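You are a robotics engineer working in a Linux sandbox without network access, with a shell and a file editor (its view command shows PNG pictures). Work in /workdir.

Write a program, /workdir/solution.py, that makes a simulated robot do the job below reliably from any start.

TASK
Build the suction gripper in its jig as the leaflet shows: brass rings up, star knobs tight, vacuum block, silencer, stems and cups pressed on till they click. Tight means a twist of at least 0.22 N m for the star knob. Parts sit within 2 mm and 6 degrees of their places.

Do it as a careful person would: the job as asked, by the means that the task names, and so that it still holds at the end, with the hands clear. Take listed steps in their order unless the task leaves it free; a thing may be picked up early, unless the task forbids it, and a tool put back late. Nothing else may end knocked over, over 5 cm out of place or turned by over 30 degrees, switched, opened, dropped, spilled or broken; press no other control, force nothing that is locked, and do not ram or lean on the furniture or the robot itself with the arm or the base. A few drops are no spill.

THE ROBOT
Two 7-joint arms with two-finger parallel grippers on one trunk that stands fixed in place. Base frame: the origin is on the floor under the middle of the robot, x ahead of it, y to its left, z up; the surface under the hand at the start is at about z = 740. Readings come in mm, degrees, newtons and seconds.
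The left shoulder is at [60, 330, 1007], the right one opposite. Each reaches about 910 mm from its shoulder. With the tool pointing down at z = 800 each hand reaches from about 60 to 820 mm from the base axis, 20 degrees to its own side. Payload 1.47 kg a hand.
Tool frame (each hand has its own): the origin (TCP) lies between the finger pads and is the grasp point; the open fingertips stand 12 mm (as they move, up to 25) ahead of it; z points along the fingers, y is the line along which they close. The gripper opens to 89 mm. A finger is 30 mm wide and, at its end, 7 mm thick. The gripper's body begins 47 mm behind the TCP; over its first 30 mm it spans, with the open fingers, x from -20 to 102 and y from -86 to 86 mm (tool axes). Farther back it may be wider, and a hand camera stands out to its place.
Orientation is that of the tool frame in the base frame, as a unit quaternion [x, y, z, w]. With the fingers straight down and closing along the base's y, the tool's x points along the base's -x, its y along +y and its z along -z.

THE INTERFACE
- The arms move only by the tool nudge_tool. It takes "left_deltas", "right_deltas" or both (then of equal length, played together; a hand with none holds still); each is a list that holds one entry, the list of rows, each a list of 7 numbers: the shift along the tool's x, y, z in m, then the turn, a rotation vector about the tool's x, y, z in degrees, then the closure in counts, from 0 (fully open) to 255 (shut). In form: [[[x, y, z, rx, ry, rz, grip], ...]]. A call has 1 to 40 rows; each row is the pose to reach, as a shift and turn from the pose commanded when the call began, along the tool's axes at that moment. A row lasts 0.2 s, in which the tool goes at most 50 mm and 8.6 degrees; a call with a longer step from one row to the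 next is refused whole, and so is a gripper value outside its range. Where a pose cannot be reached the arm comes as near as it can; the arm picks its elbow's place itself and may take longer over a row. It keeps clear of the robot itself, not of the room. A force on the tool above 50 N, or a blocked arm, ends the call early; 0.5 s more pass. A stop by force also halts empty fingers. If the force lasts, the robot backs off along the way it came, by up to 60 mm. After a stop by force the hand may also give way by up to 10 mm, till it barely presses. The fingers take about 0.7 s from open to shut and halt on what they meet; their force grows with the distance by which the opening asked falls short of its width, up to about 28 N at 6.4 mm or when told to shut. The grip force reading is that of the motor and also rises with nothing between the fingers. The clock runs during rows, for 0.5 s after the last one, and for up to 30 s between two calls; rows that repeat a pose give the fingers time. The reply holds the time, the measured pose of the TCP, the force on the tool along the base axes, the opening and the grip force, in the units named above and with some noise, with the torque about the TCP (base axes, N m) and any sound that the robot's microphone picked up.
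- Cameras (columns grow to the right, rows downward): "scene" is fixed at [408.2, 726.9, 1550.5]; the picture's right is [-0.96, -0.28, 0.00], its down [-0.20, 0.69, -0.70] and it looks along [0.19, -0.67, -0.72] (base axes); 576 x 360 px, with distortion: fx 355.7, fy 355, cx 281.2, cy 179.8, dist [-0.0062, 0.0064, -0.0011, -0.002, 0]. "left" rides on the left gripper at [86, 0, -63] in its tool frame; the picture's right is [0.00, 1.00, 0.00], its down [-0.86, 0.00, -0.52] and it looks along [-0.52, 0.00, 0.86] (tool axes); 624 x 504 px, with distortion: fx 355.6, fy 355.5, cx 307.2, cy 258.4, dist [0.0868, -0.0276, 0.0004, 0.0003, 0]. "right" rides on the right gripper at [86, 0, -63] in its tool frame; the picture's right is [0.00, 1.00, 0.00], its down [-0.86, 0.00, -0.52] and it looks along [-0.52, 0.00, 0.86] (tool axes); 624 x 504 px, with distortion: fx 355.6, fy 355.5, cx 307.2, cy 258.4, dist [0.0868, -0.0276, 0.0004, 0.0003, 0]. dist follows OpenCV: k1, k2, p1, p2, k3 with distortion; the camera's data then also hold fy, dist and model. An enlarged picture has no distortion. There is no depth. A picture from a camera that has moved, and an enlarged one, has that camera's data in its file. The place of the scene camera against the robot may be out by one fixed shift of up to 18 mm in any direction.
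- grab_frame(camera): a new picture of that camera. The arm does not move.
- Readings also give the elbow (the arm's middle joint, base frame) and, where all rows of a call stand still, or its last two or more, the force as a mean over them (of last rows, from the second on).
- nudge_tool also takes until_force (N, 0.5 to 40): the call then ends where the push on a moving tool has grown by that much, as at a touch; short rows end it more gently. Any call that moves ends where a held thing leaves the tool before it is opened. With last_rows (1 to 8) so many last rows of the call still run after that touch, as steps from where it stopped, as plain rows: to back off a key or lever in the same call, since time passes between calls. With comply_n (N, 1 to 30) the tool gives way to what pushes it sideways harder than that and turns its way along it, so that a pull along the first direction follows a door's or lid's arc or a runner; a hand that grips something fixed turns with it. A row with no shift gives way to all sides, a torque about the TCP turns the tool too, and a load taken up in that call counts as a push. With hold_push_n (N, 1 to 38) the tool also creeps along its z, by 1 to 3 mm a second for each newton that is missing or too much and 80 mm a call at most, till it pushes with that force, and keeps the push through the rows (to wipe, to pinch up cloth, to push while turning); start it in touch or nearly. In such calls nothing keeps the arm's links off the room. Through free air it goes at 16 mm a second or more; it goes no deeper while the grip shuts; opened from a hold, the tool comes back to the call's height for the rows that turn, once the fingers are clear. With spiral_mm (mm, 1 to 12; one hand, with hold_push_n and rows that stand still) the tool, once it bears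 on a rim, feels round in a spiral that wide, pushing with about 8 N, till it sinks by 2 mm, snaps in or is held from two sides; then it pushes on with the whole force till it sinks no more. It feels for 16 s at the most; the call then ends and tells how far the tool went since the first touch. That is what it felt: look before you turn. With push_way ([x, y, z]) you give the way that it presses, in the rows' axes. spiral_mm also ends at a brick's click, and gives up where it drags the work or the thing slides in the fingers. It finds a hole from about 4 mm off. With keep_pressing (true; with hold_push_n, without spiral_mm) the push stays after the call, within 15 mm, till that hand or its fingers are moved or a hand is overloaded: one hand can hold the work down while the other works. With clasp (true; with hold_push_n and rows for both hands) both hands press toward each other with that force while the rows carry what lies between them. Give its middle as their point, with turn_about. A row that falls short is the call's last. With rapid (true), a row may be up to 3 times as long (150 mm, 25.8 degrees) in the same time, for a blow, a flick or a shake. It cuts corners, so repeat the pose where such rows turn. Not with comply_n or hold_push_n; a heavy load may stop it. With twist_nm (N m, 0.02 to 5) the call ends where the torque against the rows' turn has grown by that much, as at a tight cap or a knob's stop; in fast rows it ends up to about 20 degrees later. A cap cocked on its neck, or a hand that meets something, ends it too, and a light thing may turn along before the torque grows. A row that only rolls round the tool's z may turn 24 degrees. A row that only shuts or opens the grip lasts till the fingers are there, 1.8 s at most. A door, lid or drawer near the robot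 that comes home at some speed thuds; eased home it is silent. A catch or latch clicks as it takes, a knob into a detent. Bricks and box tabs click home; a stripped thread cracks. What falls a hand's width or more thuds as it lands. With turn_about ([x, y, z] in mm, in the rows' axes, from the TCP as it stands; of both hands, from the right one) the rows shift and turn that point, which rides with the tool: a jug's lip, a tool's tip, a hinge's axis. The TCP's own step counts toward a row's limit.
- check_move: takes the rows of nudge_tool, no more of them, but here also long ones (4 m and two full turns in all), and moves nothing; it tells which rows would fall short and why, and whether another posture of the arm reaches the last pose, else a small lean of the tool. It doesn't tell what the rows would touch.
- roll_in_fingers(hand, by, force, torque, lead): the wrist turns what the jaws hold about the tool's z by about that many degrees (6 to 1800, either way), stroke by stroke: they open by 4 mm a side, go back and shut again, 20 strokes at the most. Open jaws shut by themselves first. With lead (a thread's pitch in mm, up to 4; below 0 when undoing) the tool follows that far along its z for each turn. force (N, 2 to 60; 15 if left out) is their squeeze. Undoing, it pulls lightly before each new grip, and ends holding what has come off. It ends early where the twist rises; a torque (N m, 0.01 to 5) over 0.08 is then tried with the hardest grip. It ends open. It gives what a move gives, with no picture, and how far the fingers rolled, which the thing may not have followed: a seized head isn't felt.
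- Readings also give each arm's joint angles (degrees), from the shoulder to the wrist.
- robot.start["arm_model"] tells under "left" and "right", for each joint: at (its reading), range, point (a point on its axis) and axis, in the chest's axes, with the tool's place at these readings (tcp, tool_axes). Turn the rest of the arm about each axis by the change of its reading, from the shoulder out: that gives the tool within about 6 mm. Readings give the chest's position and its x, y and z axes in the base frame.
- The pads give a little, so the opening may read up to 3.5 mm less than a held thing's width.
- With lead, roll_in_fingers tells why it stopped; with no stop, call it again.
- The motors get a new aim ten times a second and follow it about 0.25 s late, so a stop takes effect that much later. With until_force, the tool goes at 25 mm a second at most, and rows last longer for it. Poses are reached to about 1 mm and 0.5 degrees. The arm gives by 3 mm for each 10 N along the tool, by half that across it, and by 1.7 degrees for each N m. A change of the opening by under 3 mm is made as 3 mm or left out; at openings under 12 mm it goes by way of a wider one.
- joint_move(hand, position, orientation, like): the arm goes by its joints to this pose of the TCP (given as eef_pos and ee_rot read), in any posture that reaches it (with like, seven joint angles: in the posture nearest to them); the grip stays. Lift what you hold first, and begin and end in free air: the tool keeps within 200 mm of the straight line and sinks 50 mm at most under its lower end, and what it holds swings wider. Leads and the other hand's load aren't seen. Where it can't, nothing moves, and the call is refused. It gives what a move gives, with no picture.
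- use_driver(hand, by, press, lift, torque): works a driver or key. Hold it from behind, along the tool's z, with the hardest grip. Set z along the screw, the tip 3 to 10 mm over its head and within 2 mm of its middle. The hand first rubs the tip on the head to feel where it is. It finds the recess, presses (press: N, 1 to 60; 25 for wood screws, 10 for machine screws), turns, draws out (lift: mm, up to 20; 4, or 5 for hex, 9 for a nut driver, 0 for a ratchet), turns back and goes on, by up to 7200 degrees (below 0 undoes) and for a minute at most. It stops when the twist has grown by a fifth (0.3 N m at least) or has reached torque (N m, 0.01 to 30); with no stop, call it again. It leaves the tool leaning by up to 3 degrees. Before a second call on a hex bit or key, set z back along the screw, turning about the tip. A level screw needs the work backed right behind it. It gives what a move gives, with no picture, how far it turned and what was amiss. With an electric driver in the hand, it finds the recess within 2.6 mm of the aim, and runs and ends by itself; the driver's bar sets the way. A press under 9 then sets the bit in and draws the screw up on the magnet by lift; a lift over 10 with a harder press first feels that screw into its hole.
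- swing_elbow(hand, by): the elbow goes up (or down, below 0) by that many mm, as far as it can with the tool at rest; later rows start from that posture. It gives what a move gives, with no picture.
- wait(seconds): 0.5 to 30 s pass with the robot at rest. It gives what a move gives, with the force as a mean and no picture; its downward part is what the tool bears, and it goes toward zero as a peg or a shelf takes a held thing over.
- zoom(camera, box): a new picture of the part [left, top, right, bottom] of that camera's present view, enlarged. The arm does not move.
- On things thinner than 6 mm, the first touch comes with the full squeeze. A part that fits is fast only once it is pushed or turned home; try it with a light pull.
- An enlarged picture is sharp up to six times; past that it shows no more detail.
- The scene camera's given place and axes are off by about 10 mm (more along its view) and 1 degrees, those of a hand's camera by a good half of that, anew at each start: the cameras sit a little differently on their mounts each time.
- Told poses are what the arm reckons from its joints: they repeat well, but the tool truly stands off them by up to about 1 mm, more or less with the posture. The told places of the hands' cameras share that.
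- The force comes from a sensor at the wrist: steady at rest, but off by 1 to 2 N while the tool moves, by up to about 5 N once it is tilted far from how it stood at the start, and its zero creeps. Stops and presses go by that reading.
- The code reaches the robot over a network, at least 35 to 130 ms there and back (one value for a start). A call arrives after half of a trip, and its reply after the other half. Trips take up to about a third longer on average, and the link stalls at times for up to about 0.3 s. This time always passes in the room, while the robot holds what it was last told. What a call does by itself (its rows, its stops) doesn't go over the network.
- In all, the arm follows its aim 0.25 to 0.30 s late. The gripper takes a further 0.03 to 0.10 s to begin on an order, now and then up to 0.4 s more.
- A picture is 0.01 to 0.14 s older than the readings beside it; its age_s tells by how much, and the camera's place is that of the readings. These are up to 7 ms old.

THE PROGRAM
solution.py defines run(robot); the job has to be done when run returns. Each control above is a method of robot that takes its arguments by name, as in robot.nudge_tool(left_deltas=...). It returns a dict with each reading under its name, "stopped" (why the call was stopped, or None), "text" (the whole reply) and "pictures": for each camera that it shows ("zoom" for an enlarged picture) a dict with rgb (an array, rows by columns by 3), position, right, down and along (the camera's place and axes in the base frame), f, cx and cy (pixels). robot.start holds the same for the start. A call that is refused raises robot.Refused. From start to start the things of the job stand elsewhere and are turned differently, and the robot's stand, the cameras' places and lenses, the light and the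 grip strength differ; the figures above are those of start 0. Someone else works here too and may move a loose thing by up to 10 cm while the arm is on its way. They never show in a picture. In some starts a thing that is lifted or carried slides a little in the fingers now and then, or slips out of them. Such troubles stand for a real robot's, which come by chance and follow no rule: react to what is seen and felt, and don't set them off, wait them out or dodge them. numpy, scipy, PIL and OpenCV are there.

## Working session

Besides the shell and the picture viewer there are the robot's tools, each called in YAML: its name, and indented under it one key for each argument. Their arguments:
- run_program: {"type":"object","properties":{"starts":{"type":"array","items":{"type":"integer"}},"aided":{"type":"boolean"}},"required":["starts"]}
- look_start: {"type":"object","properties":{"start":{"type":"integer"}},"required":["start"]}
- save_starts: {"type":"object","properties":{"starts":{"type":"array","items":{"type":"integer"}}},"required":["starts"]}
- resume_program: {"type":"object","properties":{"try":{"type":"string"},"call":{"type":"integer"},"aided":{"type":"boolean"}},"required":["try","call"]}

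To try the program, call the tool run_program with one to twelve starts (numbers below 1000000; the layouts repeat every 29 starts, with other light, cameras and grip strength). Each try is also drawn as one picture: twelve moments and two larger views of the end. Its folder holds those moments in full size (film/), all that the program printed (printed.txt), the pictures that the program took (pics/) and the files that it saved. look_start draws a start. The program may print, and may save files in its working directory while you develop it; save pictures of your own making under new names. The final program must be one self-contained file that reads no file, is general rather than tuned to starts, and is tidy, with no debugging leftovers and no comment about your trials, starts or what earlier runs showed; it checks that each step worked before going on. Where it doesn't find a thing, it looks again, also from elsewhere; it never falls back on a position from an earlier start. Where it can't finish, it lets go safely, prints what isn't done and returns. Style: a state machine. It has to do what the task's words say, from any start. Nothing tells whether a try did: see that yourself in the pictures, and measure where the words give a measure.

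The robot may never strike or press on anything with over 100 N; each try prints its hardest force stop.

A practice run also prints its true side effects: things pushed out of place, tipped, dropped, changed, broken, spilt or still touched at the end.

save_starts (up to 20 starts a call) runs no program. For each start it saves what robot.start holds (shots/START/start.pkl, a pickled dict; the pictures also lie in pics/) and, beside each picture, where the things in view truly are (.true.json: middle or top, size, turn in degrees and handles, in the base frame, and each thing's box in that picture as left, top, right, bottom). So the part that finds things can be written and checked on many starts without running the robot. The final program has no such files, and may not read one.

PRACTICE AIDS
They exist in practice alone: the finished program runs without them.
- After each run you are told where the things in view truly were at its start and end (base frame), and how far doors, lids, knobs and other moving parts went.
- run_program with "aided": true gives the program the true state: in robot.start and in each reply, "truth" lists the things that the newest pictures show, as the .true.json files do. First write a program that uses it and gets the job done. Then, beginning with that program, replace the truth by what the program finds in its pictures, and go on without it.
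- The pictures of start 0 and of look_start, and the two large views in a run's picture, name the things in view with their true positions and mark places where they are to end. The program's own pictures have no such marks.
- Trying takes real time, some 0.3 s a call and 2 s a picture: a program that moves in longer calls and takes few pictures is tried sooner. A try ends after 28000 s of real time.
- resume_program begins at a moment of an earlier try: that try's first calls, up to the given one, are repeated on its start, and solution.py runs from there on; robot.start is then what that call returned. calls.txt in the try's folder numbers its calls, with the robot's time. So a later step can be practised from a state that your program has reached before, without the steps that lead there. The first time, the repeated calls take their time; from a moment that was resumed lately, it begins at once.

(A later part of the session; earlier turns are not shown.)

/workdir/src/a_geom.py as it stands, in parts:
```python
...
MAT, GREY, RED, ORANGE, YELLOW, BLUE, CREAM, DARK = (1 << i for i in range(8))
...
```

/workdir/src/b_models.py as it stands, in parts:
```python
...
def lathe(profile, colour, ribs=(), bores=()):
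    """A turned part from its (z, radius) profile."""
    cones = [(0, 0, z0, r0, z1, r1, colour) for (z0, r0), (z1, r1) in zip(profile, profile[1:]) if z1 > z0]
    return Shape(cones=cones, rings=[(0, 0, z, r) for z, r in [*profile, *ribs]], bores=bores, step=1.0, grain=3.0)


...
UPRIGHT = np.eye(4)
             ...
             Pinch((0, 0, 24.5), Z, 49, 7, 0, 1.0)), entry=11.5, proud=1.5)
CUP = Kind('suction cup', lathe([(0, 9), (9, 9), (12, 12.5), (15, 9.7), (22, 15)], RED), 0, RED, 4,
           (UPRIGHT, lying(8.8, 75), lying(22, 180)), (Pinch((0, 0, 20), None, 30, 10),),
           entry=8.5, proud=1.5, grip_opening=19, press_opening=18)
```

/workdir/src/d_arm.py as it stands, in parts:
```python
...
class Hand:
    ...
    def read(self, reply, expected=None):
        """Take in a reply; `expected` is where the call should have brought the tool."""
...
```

```bash
cd /workdir && python3 - <<'EOF'
p='src/b_models.py'; s=open(p).read()
s=s.replace("lathe([(0, 9), (9, 9), (12, 12.5), (15, 9.7), (22, 15)], RED), 0, RED, 4,\n           (UPRIGHT,","lathe([(0, 9), (9, 9), (12, 12.5), (15, 9.7), (22, 14.9)], RED,\n                                ribs=[(22, 13.9)], bores=[(0, 0, 15.8, 3.6)]),\n           0, RED, 4, (UPRIGHT,")
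open(p,'w').write(s)
EOF
for r in 010 011 012 013; do echo == $r; cut -c1-230 runs/${r}_start1/log.txt | tail -32; done
```

```text
== 010
   truth cup stem [660.0, -146.0, 749.0] -177.0 92 [737.0, 760.0]
   truth cup stem [437.0, -277.0, 749.0] 173.0 92 [737.0, 760.0]
416.7 r  [ 434.3 -256.6  835.2] err [ -1.   -0.7 -33.4] [-0.1  0.3  0.1] F [-0.4  0.8 -0.2] T [-0.11 -0.06  0.04] op 0.0 20.8 J [ 57  13 -26 132 -38  65 -39] sw -6 stops so far: 1, the hardest at 50 N stopped in row 4 (right hand)
   truth cup stem [579.0, -356.0, 749.0] -91.0 92 [737.0, 760.0]
   truth cup stem [278.0, 2.0, 749.0] -171.0 92 [737.0, 760.0]
   truth cup stem [660.0, -146.0, 749.0] -177.0 92 [737.0, 760.0]
   truth cup stem [429.0, -265.0, 749.0] -177.0 92 [735.0, 762.0]
419.9 r jump [399.4 -54.8 906.9] err [-0.1 -0.5 -0.6] [-0.1  0.1  0.1] F [-0.8  0.9 -0.1] T [-0.08 -0.09 -0.09] op 0.0 20.4 J [  84  -16  -56  147   55   32 -110] sw 14 stops so far: 1, the hardest at 50 N
421.6 r  [399.4 -54.2 853.7] err [-0.1  0.1  0.2] [-0.2  0.1  0.1] F [-0.7  0.8 -0.1] T [-0.07 -0.09 -0.08] op 0.0 20.8 J [  92    0  -66  146   77   41 -129] sw 0 stops so far: 1, the hardest at 50 N
   truth cup stem [278.0, 2.0, 749.0] -171.0 92 [737.0, 760.0]
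   truth cup stem [660.0, -146.0, 749.0] -177.0 92 [737.0, 760.0]
   truth cup stem [429.0, -265.0, 749.0] -177.0 92 [735.0, 762.0]
425.8 r down [400.  -54.4 834.1]  F [-0.8  0.7  0. ] T [-0.07 -0.1  -0.09] op 0.0 20.5 J [  89    8  -65  145   84   47 -134] sw -7 stops so far: 1, the hardest at 50 N
   truth cup stem [278.0, 2.0, 749.0] -171.0 92 [737.0, 760.0]
   truth cup stem [660.0, -146.0, 749.0] -177.0 92 [737.0, 760.0]
   truth cup stem [429.0, -265.0, 749.0] -177.0 92 [735.0, 762.0]
427.0 r step [400.  -54.6 833.1]  F [-0.5  0.7  0. ] T [-0.07 -0.07 -0.07] op 0.0 21.1 J [  89    8  -65  145   85   47 -134] sw -8 stops so far: 1, the hardest at 50 N
428.1 r step [400.2 -54.4 830.8]  F [-0.6  0.7  0.1] T [-0.09 -0.08 -0.07] op 0.0 21.2 J [  89    9  -64  144   85   48 -135] sw -8 stops so far: 1, the hardest at 50 N
429.2 r step [399.8 -54.5 829. ]  F [-0.5  0.6  0.3] T [-0.07 -0.06 -0.06] op 0.0 21.0 J [  89   10  -64  144   86   48 -135] sw -9 stops so far: 1, the hardest at 50 N
430.2 r step [400.  -54.8 828.3]  F [-0.7  0.5  1.4] T [-0.12 -0.07 -0.07] op 0.0 21.2 J [  88   10  -64  144   86   48 -136] sw -9 stops so far: 1, the hardest at 50 N
431.3 r step [399.8 -54.1 827.4]  F [-1.2 -0.2  3.9] T [-0.11 -0.06 -0.05] op 0.0 21.7 J [  88   10  -64  144   87   48 -136] sw -9 stops so far: 1, the hardest at 50 N
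432.4 r step [399.7 -54.7 826. ]  F [-2.5 -1.1  5.4] T [-0.13 -0.05 -0.05] op 0.0 21.0 J [  88   11  -64  144   87   49 -136] sw -10 stops so far: 1, the hardest at 50 N
433.5 r step [399.6 -55.2 824.7]  F [-2.8 -1.3  6.7] T [-0.12 -0.03 -0.04] op 0.0 20.8 J [  88   11  -63  144   87   49 -136] sw -10 stops so far: 1, the hardest at 50 N
434.6 r step [399.6 -55.2 824.7]  F [-3.3 -2.5  9.4] T [-0.13 -0.03 -0.03] op 0.0 20.5 J [  88   11  -63  144   87   49 -136] sw -10 stops so far: 1, the hardest at 50 N
   truth cup stem [278.0, 2.0, 749.0] -171.0 92 [737.0, 760.0]
   truth cup stem [660.0, -146.0, 749.0] -177.0 92 [737.0, 760.0]
   truth cup stem [429.0, -265.0, 749.0] -177.0 92 [735.0, 762.0]
437.4 r grip [399.9 -56.8 825.9]  F [-1.5 -1.3  0.8] T [-0.13 -0.06 -0.09] op 32.0 0.1 J [  88   11  -64  145   87   49 -136] sw -10 stops so far: 1, the hardest at 50 N
438.7 r  [399.5 -84.2 881.5] err [-0.4  2.6 -4.4] [ 0.3 -0.  -0.3] F [-0.7  1.1 -0.2] T [-0.1  -0.08 -0.08] op 32.0 0.0 J [  84  -15  -62  149   58   34 -118] sw 13 stops so far: 1, the hardest at 50 N
   truth cup stem [278.0, 2.0, 749.0] -171.0 92 [737.0, 760.0]
   truth cup stem [660.0, -146.0, 749.0] -177.0 92 [737.0, 760.0]
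   truth cup stem [429.0, -265.0, 749.0] -177.0 92 [735.0, 762.0]
== 011
457.1 r  [ 421.4 -183.2  900.7] err [ 0.4 -0.2  0.7] [-0.1 -0.1 -0.2] F [-0.6  1.  -0.3] T [-0.14 -0.09 -0.01] op 43.9 0.0 J [ 67 -14 -44 139 -12  52 -58] sw 11
459.4 r  [ 423.2 -180.7  776.8] err [2.2 2.3 2.8] [-0.5 -0.  -0.2] F [0.1 2.7 6.8] T [-0.17 -0.28  0.03] op 44.6 1.7 J [ 66  10 -42 145  14  28 -78] sw -7
460.9 r grip [ 420.7 -182.9  773.7]  F [-0.8  0.6  0. ] T [-0.09 -0.13  0.  ] op 29.9 0.1 J [ 66  10 -42 146  14  28 -79] sw -7
462.2 r grip [ 420.8 -182.8  773.8]  F [-0.9  0.8  0.3] T [-0.09 -0.14  0.  ] op 27.7 1.3 J [ 66  10 -42 146  14  28 -79] sw -7
464.2 r grip [ 420.7 -182.7  773.2]  F [-0.6  0.5  0.4] T [-0.08 -0.1   0.  ] op 26.6 0.1 J [ 66  10 -42 146  15  28 -79] sw -7
466.3 r grip [ 420.5 -182.9  774.2]  F [-0.6  0.9  0.2] T [-0.14 -0.09 -0.01] op 23.0 9.9 J [ 66  10 -42 146  14  28 -78] sw -7
467.6 r grip [ 420.5 -182.9  774.2]  F [-0.6  0.9  0.2] T [-0.14 -0.09  0.  ] op 20.5 25.0 J [ 66  10 -42 146  14  28 -78] sw -7
470.2 r  [ 420.8 -183.   913.8] err [ 0.3 -0.1 -0.4] [0. 0. 0.] F [-0.6  0.8 -0.3] T [-0.12 -0.1   0.  ] op 20.5 25.0 J [ 68 -16 -44 138 -14  54 -57] sw 12
   truth suction cup [421.0, -183.0, 891.0] 34.0 0 [880.0, 902.0]
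   truth cup stem [455.0, -189.0, 749.0] 148.0 92 [737.0, 760.0]
472.0 r  [399.7 -34.3 898.5] err [0.2 0.7 0. ] [-0.1  0.1  0. ] F [-1.1  0.9  0. ] T [-0.13 -0.17 -0.01] op 20.5 25.5 J [ 76   1 -35 128   1  51 -50] sw -1
473.5 r  [399.9 -35.4 878.1] err [ 0.4 -0.4 -0.4] [ 0.1 -0.1 -0. ] F [-0.9  0.9 -0.1] T [-0.13 -0.14  0.  ] op 20.5 24.9 J [ 76   4 -35 129   3  48 -51] sw -2
   truth suction cup [400.0, -35.0, 856.0] 34.0 0 [845.0, 867.0]
477.8 r down [399.7 -35.4 858.7]  F [-0.7  0.9 -0.1] T [-0.15 -0.11 -0.01] op 20.5 24.8 J [ 75   6 -34 130   5  45 -53] sw -3
   truth suction cup [400.0, -35.0, 836.0] 34.0 0 [825.0, 847.0]
479.2 r grip [399.7 -35.3 858.7]  F [-0.8  0.9  0. ] T [-0.14 -0.12 -0.01] op 44.3 0.1 J [ 75   6 -34 130   5  45 -53] sw -3
   truth suction cup [400.0, -35.0, 813.0] 34.0 0 [802.0, 824.0]
480.6 r  [400.2 -35.6 908.7] err [ 0.5 -0.3  0. ] [0. 0. 0.] F [-0.7  1.1 -0.1] T [-0.16 -0.11  0.  ] op 44.3 0.1 J [ 75   0 -34 127   0  53 -50] sw 0
   truth suction cup [400.0, -35.0, 813.0] 34.0 0 [802.0, 824.0]
482.2 r  [399.  -34.8 908.7] err [-0.5  0.2 -0.3] [-0.1 -0.1  0.2] F [-0.9  0.9  0. ] T [-0.14 -0.14 -0.01] op 17.6 0.0 J [ 75   0 -34 127   0  53 -49] sw 0
483.5 r  [399.5 -35.3 884.2] err [ 0.  -0.3  0.2] [0. 0. 0.] F [-0.8  0.9  0. ] T [-0.13 -0.12  0.  ] op 17.6 0.0 J [ 74   3 -33 129   2  49 -50] sw -2
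485.6 r down [400.  -34.7 869.8]  F [-0.8  1.  -0.2] T [-0.15 -0.13  0.  ] op 17.6 0.1 J [ 74   5 -33 130   3  47 -51] sw -3
   truth suction cup [400.0, -35.0, 813.0] 34.0 0 [802.0, 824.0]
487.2 r push8 [399.1 -34.9 856.7]  F [-0.8  1.   0. ] T [-0.14 -0.13  0.  ] op 17.6 0.1 J [ 73   6 -32 130   4  44 -52] sw -3
488.7 r push14 [400.2 -33.7 842.3]  F [-2.3  0.5  7.5] T [-0.19 -0.11 -0.01] op 17.6 1.5 J [ 73   8 -32 131   6  42 -53] sw -4
490.2 r push20 [400.1 -33.5 839. ]  F [-5.9 -3.1 18.3] T [-0.21  0.06  0.03] op 18.7 3.1 J [ 72   9 -32 131   7  42 -54] sw -5
491.6 r push26 [400.2 -33.1 837.7]  F [-8.5 -5.7 25.7] T [-0.29  0.13  0.05] op 19.4 6.0 J [ 72   9 -31 131   7  42 -54] sw -5
493.1 r push32 [400.7 -32.9 836.9]  F [-10.   -7.4  31. ] T [-0.33  0.2   0.04] op 20.5 8.3 J [ 72   9 -31 131   7  42 -54] sw -5
495.2 r push38 [400.8 -32.4 835.4]  F [-11.1  -7.4  36.7] T [-0.31  0.31  0.11] op 20.9 9.8 J [ 72   9 -31 131   8  41 -55] sw -5
   truth suction cup [396.0, -33.0, 803.0] 35.0 2 [791.0, 815.0]
496.4 r  [399.3 -34.7 876.9] err [ -1.5  -2.3 -18.5] [-0.1 -0.2 -0. ] F [-1.   1.  -0.4] T [-0.14 -0.14 -0.01] op 18.0 0.4 J [ 72   3 -31 129   2  47 -51] sw -2 stopped in row 4 (right hand): the held thing left the tool; the comm
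   truth suction cup [393.0, -35.0, 813.0] 35.0 0 [802.0, 824.0]
== 012
426.2 r  [ 435.7 -276.2  826.7] err [-0.8  0.1  0.2] [0.4 0.3 0.3] F [-0.6  1.  -0.2] T [-0.15 -0.09  0.  ] op 32.4 0.0 J [ 96 -49 -86 141 -59  62 -43] sw 51
428.1 r  [ 437.3 -276.3  766.4] err [ 0.8 -0.  -0.1] [-0.2 -0.  -0.3] F [-0.5  0.7  0. ] T [-0.11 -0.08  0.  ] op 32.4 0.0 J [ 104  -49 -100  142  -68   54  -39] sw 48
429.7 r grip [ 437.2 -276.3  766.5]  F [-0.4  0.7 -0.1] T [-0.11 -0.06  0.  ] op 17.6 27.8 J [ 104  -49 -100  142  -68   54  -39] sw 48
   truth cup stem [437.0, -277.0, 749.0] 173.0 92 [737.0, 760.0]
431.4 r  [ 435.6 -275.8  796.4] err [-0.9  0.5 -0.1] [ 0.2 -0.2  0.3] F [-0.6  0.9 -0.4] T [-0.12 -0.1  -0.01] op 17.6 27.8 J [100 -48 -93 142 -63  57 -41] sw 48
   truth cup stem [436.0, -277.0, 779.0] 172.0 93 [767.0, 790.0]
433.9 r  [ 436.6 -276.5  896.4] err [ 0.1 -0.2 -0.1] [-0.2 -0.  -0.3] F [-0.7  0.6 -0.6] T [-0.09 -0.11 -0.01] op 17.6 27.8 J [ 90 -50 -73 138 -51  71 -47] sw 52
   truth cup stem [437.0, -278.0, 879.0] 173.0 92 [867.0, 890.0]
436.3 r  [ 436.8 -276.1  766.6] err [0.3 0.2 0.1] [-0.2 -0.  -0.3] F [-0.6  0.6 -0.1] T [-0.09 -0.09  0.  ] op 17.6 28.6 J [ 104  -49 -100  142  -68   53  -40] sw 48
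   truth cup stem [437.0, -277.0, 749.0] 173.0 92 [737.0, 760.0]
437.7 r grip [ 436.8 -276.2  766.7]  F [-0.6  0.6  0.1] T [-0.1  -0.11  0.  ] op 32.4 0.1 J [ 104  -48 -100  142  -68   53  -39] sw 48
   truth cup stem [437.0, -277.0, 749.0] 173.0 92 [737.0, 760.0]
439.5 r grip [ 436.8 -276.2  766.7]  F [-0.7  0.7  0.2] T [-0.1 -0.1  0. ] op 17.6 27.4 J [ 104  -48 -100  142  -68   53  -39] sw 48
441.0 r  [ 436.1 -276.3  795.9] err [-0.4 -0.  -0.6] [ 0.2 -0.2 -0.2] F [-0.7  0.9 -0.5] T [-0.13 -0.11 -0.01] op 17.6 27.6 J [100 -48 -93 142 -62  57 -42] sw 48
   truth cup stem [436.0, -277.0, 778.0] 172.0 93 [766.0, 789.0]
443.2 r  [ 436.4 -276.8  897.3] err [-0.1 -0.5  0.8] [ 0.2  0.4 -0.2] F [-1.   0.7 -0.5] T [-0.11 -0.16 -0.01] op 17.6 28.2 J [ 90 -50 -73 138 -50  71 -47] sw 52
   truth cup stem [436.0, -278.0, 879.0] 175.0 92 [868.0, 890.0]
445.6 r  [ 437.4 -276.7  766.6] err [ 0.9 -0.4  0.1] [-0.3 -0.  -0.1] F [-0.2  0.7  1.1] T [-0.1  -0.13  0.  ] op 17.6 27.7 J [ 104  -48 -100  142  -67   52  -40] sw 47
   truth cup stem [438.0, -278.0, 749.0] 174.0 92 [737.0, 760.0]
447.0 r grip [ 437.4 -276.7  766.6]  F [-0.7  0.6  0.1] T [-0.1  -0.12  0.  ] op 32.4 0.0 J [ 104  -48 -100  142  -67   52  -40] sw 47
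   truth cup stem [437.0, -278.0, 749.0] 173.0 92 [737.0, 760.0]
449.0 r grip [ 437.4 -276.7  766.6]  F [-0.7  0.3  0. ] T [-0.06 -0.13  0.  ] op 17.6 27.9 J [ 104  -48 -100  142  -67   52  -40] sw 47
450.5 r  [ 436.3 -276.1  796.1] err [-0.2  0.2 -0.4] [ 0.  -0.2  0.4] F [-0.8  0.9 -0.4] T [-0.14 -0.13 -0.01] op 17.6 28.0 J [100 -47 -93 142 -62  56 -42] sw 47
   truth cup stem [436.0, -277.0, 778.0] 172.0 93 [766.0, 790.0]
452.7 r  [ 436.6 -276.   896.5] err [0.1 0.3 0. ] [-0.1 -0.1 -0.3] F [-0.8  0.7 -0.6] T [-0.1  -0.13 -0.01] op 17.6 27.8 J [ 90 -49 -73 138 -50  70 -47] sw 51
   truth cup stem [437.0, -277.0, 879.0] 173.0 92 [867.0, 890.0]
455.1 r  [ 436.2 -276.   766.5] err [-0.3  0.3  0. ] [0.2 0.3 0.3] F [-0.3  0.7 -0.1] T [-0.1  -0.06  0.  ] op 17.6 27.4 J [ 104  -47 -100  142  -66   52  -40] sw 46
   truth cup stem [436.0, -277.0, 749.0] 174.0 92 [737.0, 760.0]
456.6 r grip [ 436.1 -276.1  766.5]  F [-0.4  0.7  0.1] T [-0.1  -0.07 -0.01] op 32.4 0.0 J [ 104  -47 -100  142  -66   52  -40] sw 46
   truth cup stem [436.0, -277.0, 749.0] 172.0 92 [737.0, 760.0]
458.4 r grip [ 436.1 -276.1  766.5]  F [-0.4  0.7  0. ] T [-0.1  -0.07 -0.01] op 17.6 27.7 J [ 104  -47 -100  142  -66   52  -40] sw 46
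460.2 r  [ 436.1 -275.9  936.8] err [-0.4  0.4  0.3] [-0.2 -0.1 -0.3] F [-0.8  0.6  0. ] T [-0.09 -0.13  0.  ] op 32.4 0.0 J [ 88 -49 -66 135 -46  75 -49] sw 52
== 013
390.5 r grip [ 577.2 -356.1  766.7]  F [-0.6  0.7  0.2] T [-0.12 -0.09  0.  ] op 17.6 28.2 J [ 113  -76  -98  111  -79   78 -150] sw 74
   truth cup stem [579.0, -356.0, 749.0] -91.0 92 [737.0, 760.0]
393.2 r  [ 577.1 -355.6  966.5] err [0.  0.3 0. ] [ 0.2 -0.1 -0.1] F [-0.5  0.6 -0.2] T [-0.09 -0.07  0.  ] op 17.6 28.2 J [ 112  -64  -79  101  -62   95 -154] sw 74
398.1 r jump [ 533.4 -101.   968.3] err [-0.8 -0.   0.3] [-0.1  0.  -0. ] F [-0.7  1.6 -0.7] T [ 0.06 -0.04 -0.18] op 17.6 28.0 J [ -64   30   71  136   97   54 -155] sw 28
400.0 r  [534.9 -50.8 857.7] err [ 0.7  0.2 -0.3] [-0.1  0.  -0. ] F [-0.8  1.1 -0.5] T [ 0.02 -0.03 -0.19] op 17.6 27.9 J [ -44   51   55  129  100   48 -174] sw 40
401.3 r  [533.9 -50.8 833.6] err [-0.3  0.2 -0.4] [ 0.4  0.  -0. ] F [-0.5  0.8 -0.7] T [ 0.05 -0.04 -0.12] op 17.6 28.3 J [ -39   51   49  127  100   52 -175] sw 38
   truth cup stem [540.0, -34.0, 832.0] -121.0 3 [807.0, 857.0]
405.5 r down [534.8 -50.8 816.6]  F [-0.2  1.   4.3] T [ 0.16 -0.01 -0.19] op 17.6 27.9 J [ -30   48   39  126  103   60 -175] sw 29
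   truth cup stem [541.0, -34.0, 815.0] -121.0 2 [790.0, 839.0]
408.1 r grip [534.9 -50.8 817.6]  F [-0.7  1.  -0.3] T [ 0.04 -0.03 -0.17] op 32.4 0.1 J [ -30   48   39  126  103   60 -175] sw 29
   truth cup stem [541.0, -35.0, 816.0] -121.0 1 [791.0, 840.0]
409.5 r  [533.8 -80.5 884.2] err [-1.1  0.3 -3.4] [-0.2 -0.4  0.3] F [-0.6  1.3 -0.3] T [ 0.05 -0.03 -0.17] op 32.4 0.1 J [ -36   34   42  132  103   63 -166] sw 22
   truth cup stem [541.0, -35.0, 816.0] -121.0 1 [791.0, 840.0]
410.9 r  [533.8 -80.8 964. ] err [ 0.  -0.3 -0.2] [-0.1  0.   0. ] F [-0.5  0.9 -0.4] T [ 0.05 -0.04 -0.13] op 32.4 0.0 J [ -41   18   48  136  106   66 -154] sw 13
414.1 r jump [540.7 -34.9 971.7] err [ 0.7  0.1 -0.3] [0.4 0.1 0. ] F [-0.6  0.8 -0.1] T [-0.11 -0.09  0.  ] op 32.4 0.0 J [  0  22  38  92 -14  71 -49] sw 15
416.5 r  [539.6 -35.2 895.4] err [-0.4 -0.2 -0.1] [-0.6 -0.2  0. ] F [-0.8  0.7  0.3] T [-0.11 -0.12  0.  ] op 0.0 20.0 J [  1  25  36 101 -17  59 -47] sw 15
417.8 r  [540.2 -34.8 870.5] err [0.2 0.2 0. ] [0. 0. 0.] F [-0.6  0.7  0. ] T [-0.1  -0.09 -0.01] op 0.0 20.4 J [  2  27  35 102 -19  56 -46] sw 15
419.8 r down [541.  -34.6 863.8]  F [-0.7  0.6  1.9] T [-0.14 -0.11 -0.01] op 0.0 22.3 J [  2  28  34 102 -20  55 -46] sw 16 stopped in row 7 (right hand): the force on the tool changed by as much as was asked; the commanded pose 
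   truth cup stem [541.0, -34.0, 815.0] -121.0 3 [790.0, 840.0]
421.4 r push8 [542.4 -34.3 861.6]  F [0.5 0.8 6.7] T [-0.16 -0.13 -0.01] op 0.0 21.6 J [  2  28  34 103 -20  54 -45] sw 16
422.9 r push14 [543.9 -33.5 860.4]  F [ 1.3  0.  12. ] T [-0.11 -0.13 -0.01] op 0.0 21.9 J [  2  28  34 103 -20  54 -45] sw 16
424.4 r push20 [546.2 -34.6 858.8]  F [ 1.9 -2.7 18.6] T [-0.14 -0.17  0.  ] op 0.0 22.2 J [  2  29  34 103 -20  53 -45] sw 16 heard: snap
   truth cup stem [544.0, -34.0, 810.0] -121.0 10 [784.0, 837.0]
426.0 r  [541.4 -34.7 905.9] err [ -4.8  -0.1 -12.9] [ 1.  -0.2 -0.3] F [-0.8  0.9 -0.3] T [-0.13 -0.13  0.  ] op 0.0 20.2 J [  2  25  35 100 -17  60 -47] sw 15
   truth cup stem [539.0, -34.0, 814.0] -121.0 1 [790.0, 839.0]
427.4 r  [540.2 -35.1 971.8] err [ 0.2 -0.1 -0.2] [0.2 0.1 0. ] F [-0.5  0.9  0.1] T [-0.13 -0.09 -0.01] op 0.0 20.8 J [  1  22  37  93 -13  70 -50] sw 14
430.1 r  [ 436.  -276.2  936. ] err [-0.5  0.1 -0.5] [ 0.  -0.2  0.1] F [-0.4  0.9 -0.3] T [-0.14 -0.06  0.  ] op 0.0 20.7 J [-16 -16  23 138   7  58 -92] sw -7
431.6 r  [ 437.4 -275.5  826.5] err [0.9 0.8 0. ] [0.  0.  0.1] F [-0.6  0.6  0. ] T [-0.09 -0.1   0.  ] op 32.0 0.0 J [-16  -3  25 146   2  37 -87] sw -1
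433.5 r  [ 436.3 -276.5  766.9] err [-0.2 -0.2  0.4] [0.  0.  0.1] F [-0.7  1.1  0. ] T [-0.17 -0.11  0.  ] op 32.0 0.1 J [-16   8  23 148  -7  25 -81] sw 3
435.2 r grip [ 436.2 -276.5  766.9]  F [-0.8  1.2  0.1] T [-0.18 -0.11 -0.01] op 17.6 28.2 J [-16   8  23 148  -7  25 -81] sw 3
   truth cup stem [437.0, -277.0, 749.0] 172.0 92 [737.0, 760.0]
437.8 r  [ 436.5 -277.3  967.2] err [ 0.  -1.   0.7] [0.  0.  0.1] F [-0.6  0.7 -0.5] T [-0.1  -0.1  -0.01] op 17.6 28.1 J [-18 -19  24 134   8  63 -93] sw -9
```

```bash
cd /workdir && grep -h -B3 -A2 " roll " runs/00[6-9]_start1/log.txt runs/00[6-9]_start1/printed.txt 2>/dev/null | cut -c1-520 | head -50
```

```text
90.3 l down [470.1 134.8 841.7]  F [1.2 0.1 0.6] T [-0.03  0.09  0.01] op 38.2 27.8 J [ 77  12 -52 130  15  43  14] sw -10 stopped in row 8 (left hand): the force on the tool changed by as much as was asked; the commanded pose now lies on the row's line, as far along as the tool got
   truth star knob [537.0, 489.0, 751.0] 61.0 0 [740.0, 762.0]
   truth star knob [470.0, 135.0, 820.0] 179.0 0 [809.0, 831.0]
143.6 l roll [469.8 135.1 839.4]  F [-0.5 -0.2 -0.3] T [ 0.04 -0.08  0.  ] op 56.9 0.1 J [ 33   8  -8 131   2  42  23] sw -1 fingers rolled: 720.0 strokes: 6
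   truth star knob [537.0, 489.0, 751.0] 61.0 0 [740.0, 762.0]
   truth star knob [470.0, 135.0, 818.0] 179.0 0 [807.0, 829.0]
188.4 l roll [470.5 135.2 837.5]  F [0.1 0.1 0.1] T [ 0.    0.02 -0.01] op 56.9 0.0 J [   8    8   18  131   -3   41 -154] sw 3 fingers rolled: 720.0 strokes: 5
   truth star knob [537.0, 489.0, 751.0] 61.0 0 [740.0, 762.0]
   truth star knob [470.0, 135.0, 815.0] -180.0 0 [804.0, 826.0]
242.0 l roll [469.1 135.3 836. ]  F [ 0.3 -0.1  0.6] T [0.03 0.03 0.  ] op 56.9 0.0 J [   2    9   23  131   -4   41 -153] sw 3 fingers rolled: 720.0 strokes: 5
   truth star knob [537.0, 489.0, 751.0] 61.0 0 [740.0, 762.0]
   truth star knob [469.0, 135.0, 813.0] -176.0 0 [802.0, 824.0]
--
264.1 l roll [468.2 136.4 836.1]  F [0.3 0.3 0.2] T [-0.04  0.05  0.01] op 56.2 0.1 J [ 15   8  10 131  -1  41   4] sw 1 fingers rolled: 15.0 strokes: 2 stopped: the twist at the wrist rose to the torque asked for
   truth star knob [537.0, 489.0, 751.0] 61.0 0 [740.0, 762.0]
   truth star knob [470.0, 135.0, 813.0] 170.0 0 [802.0, 824.0]
```

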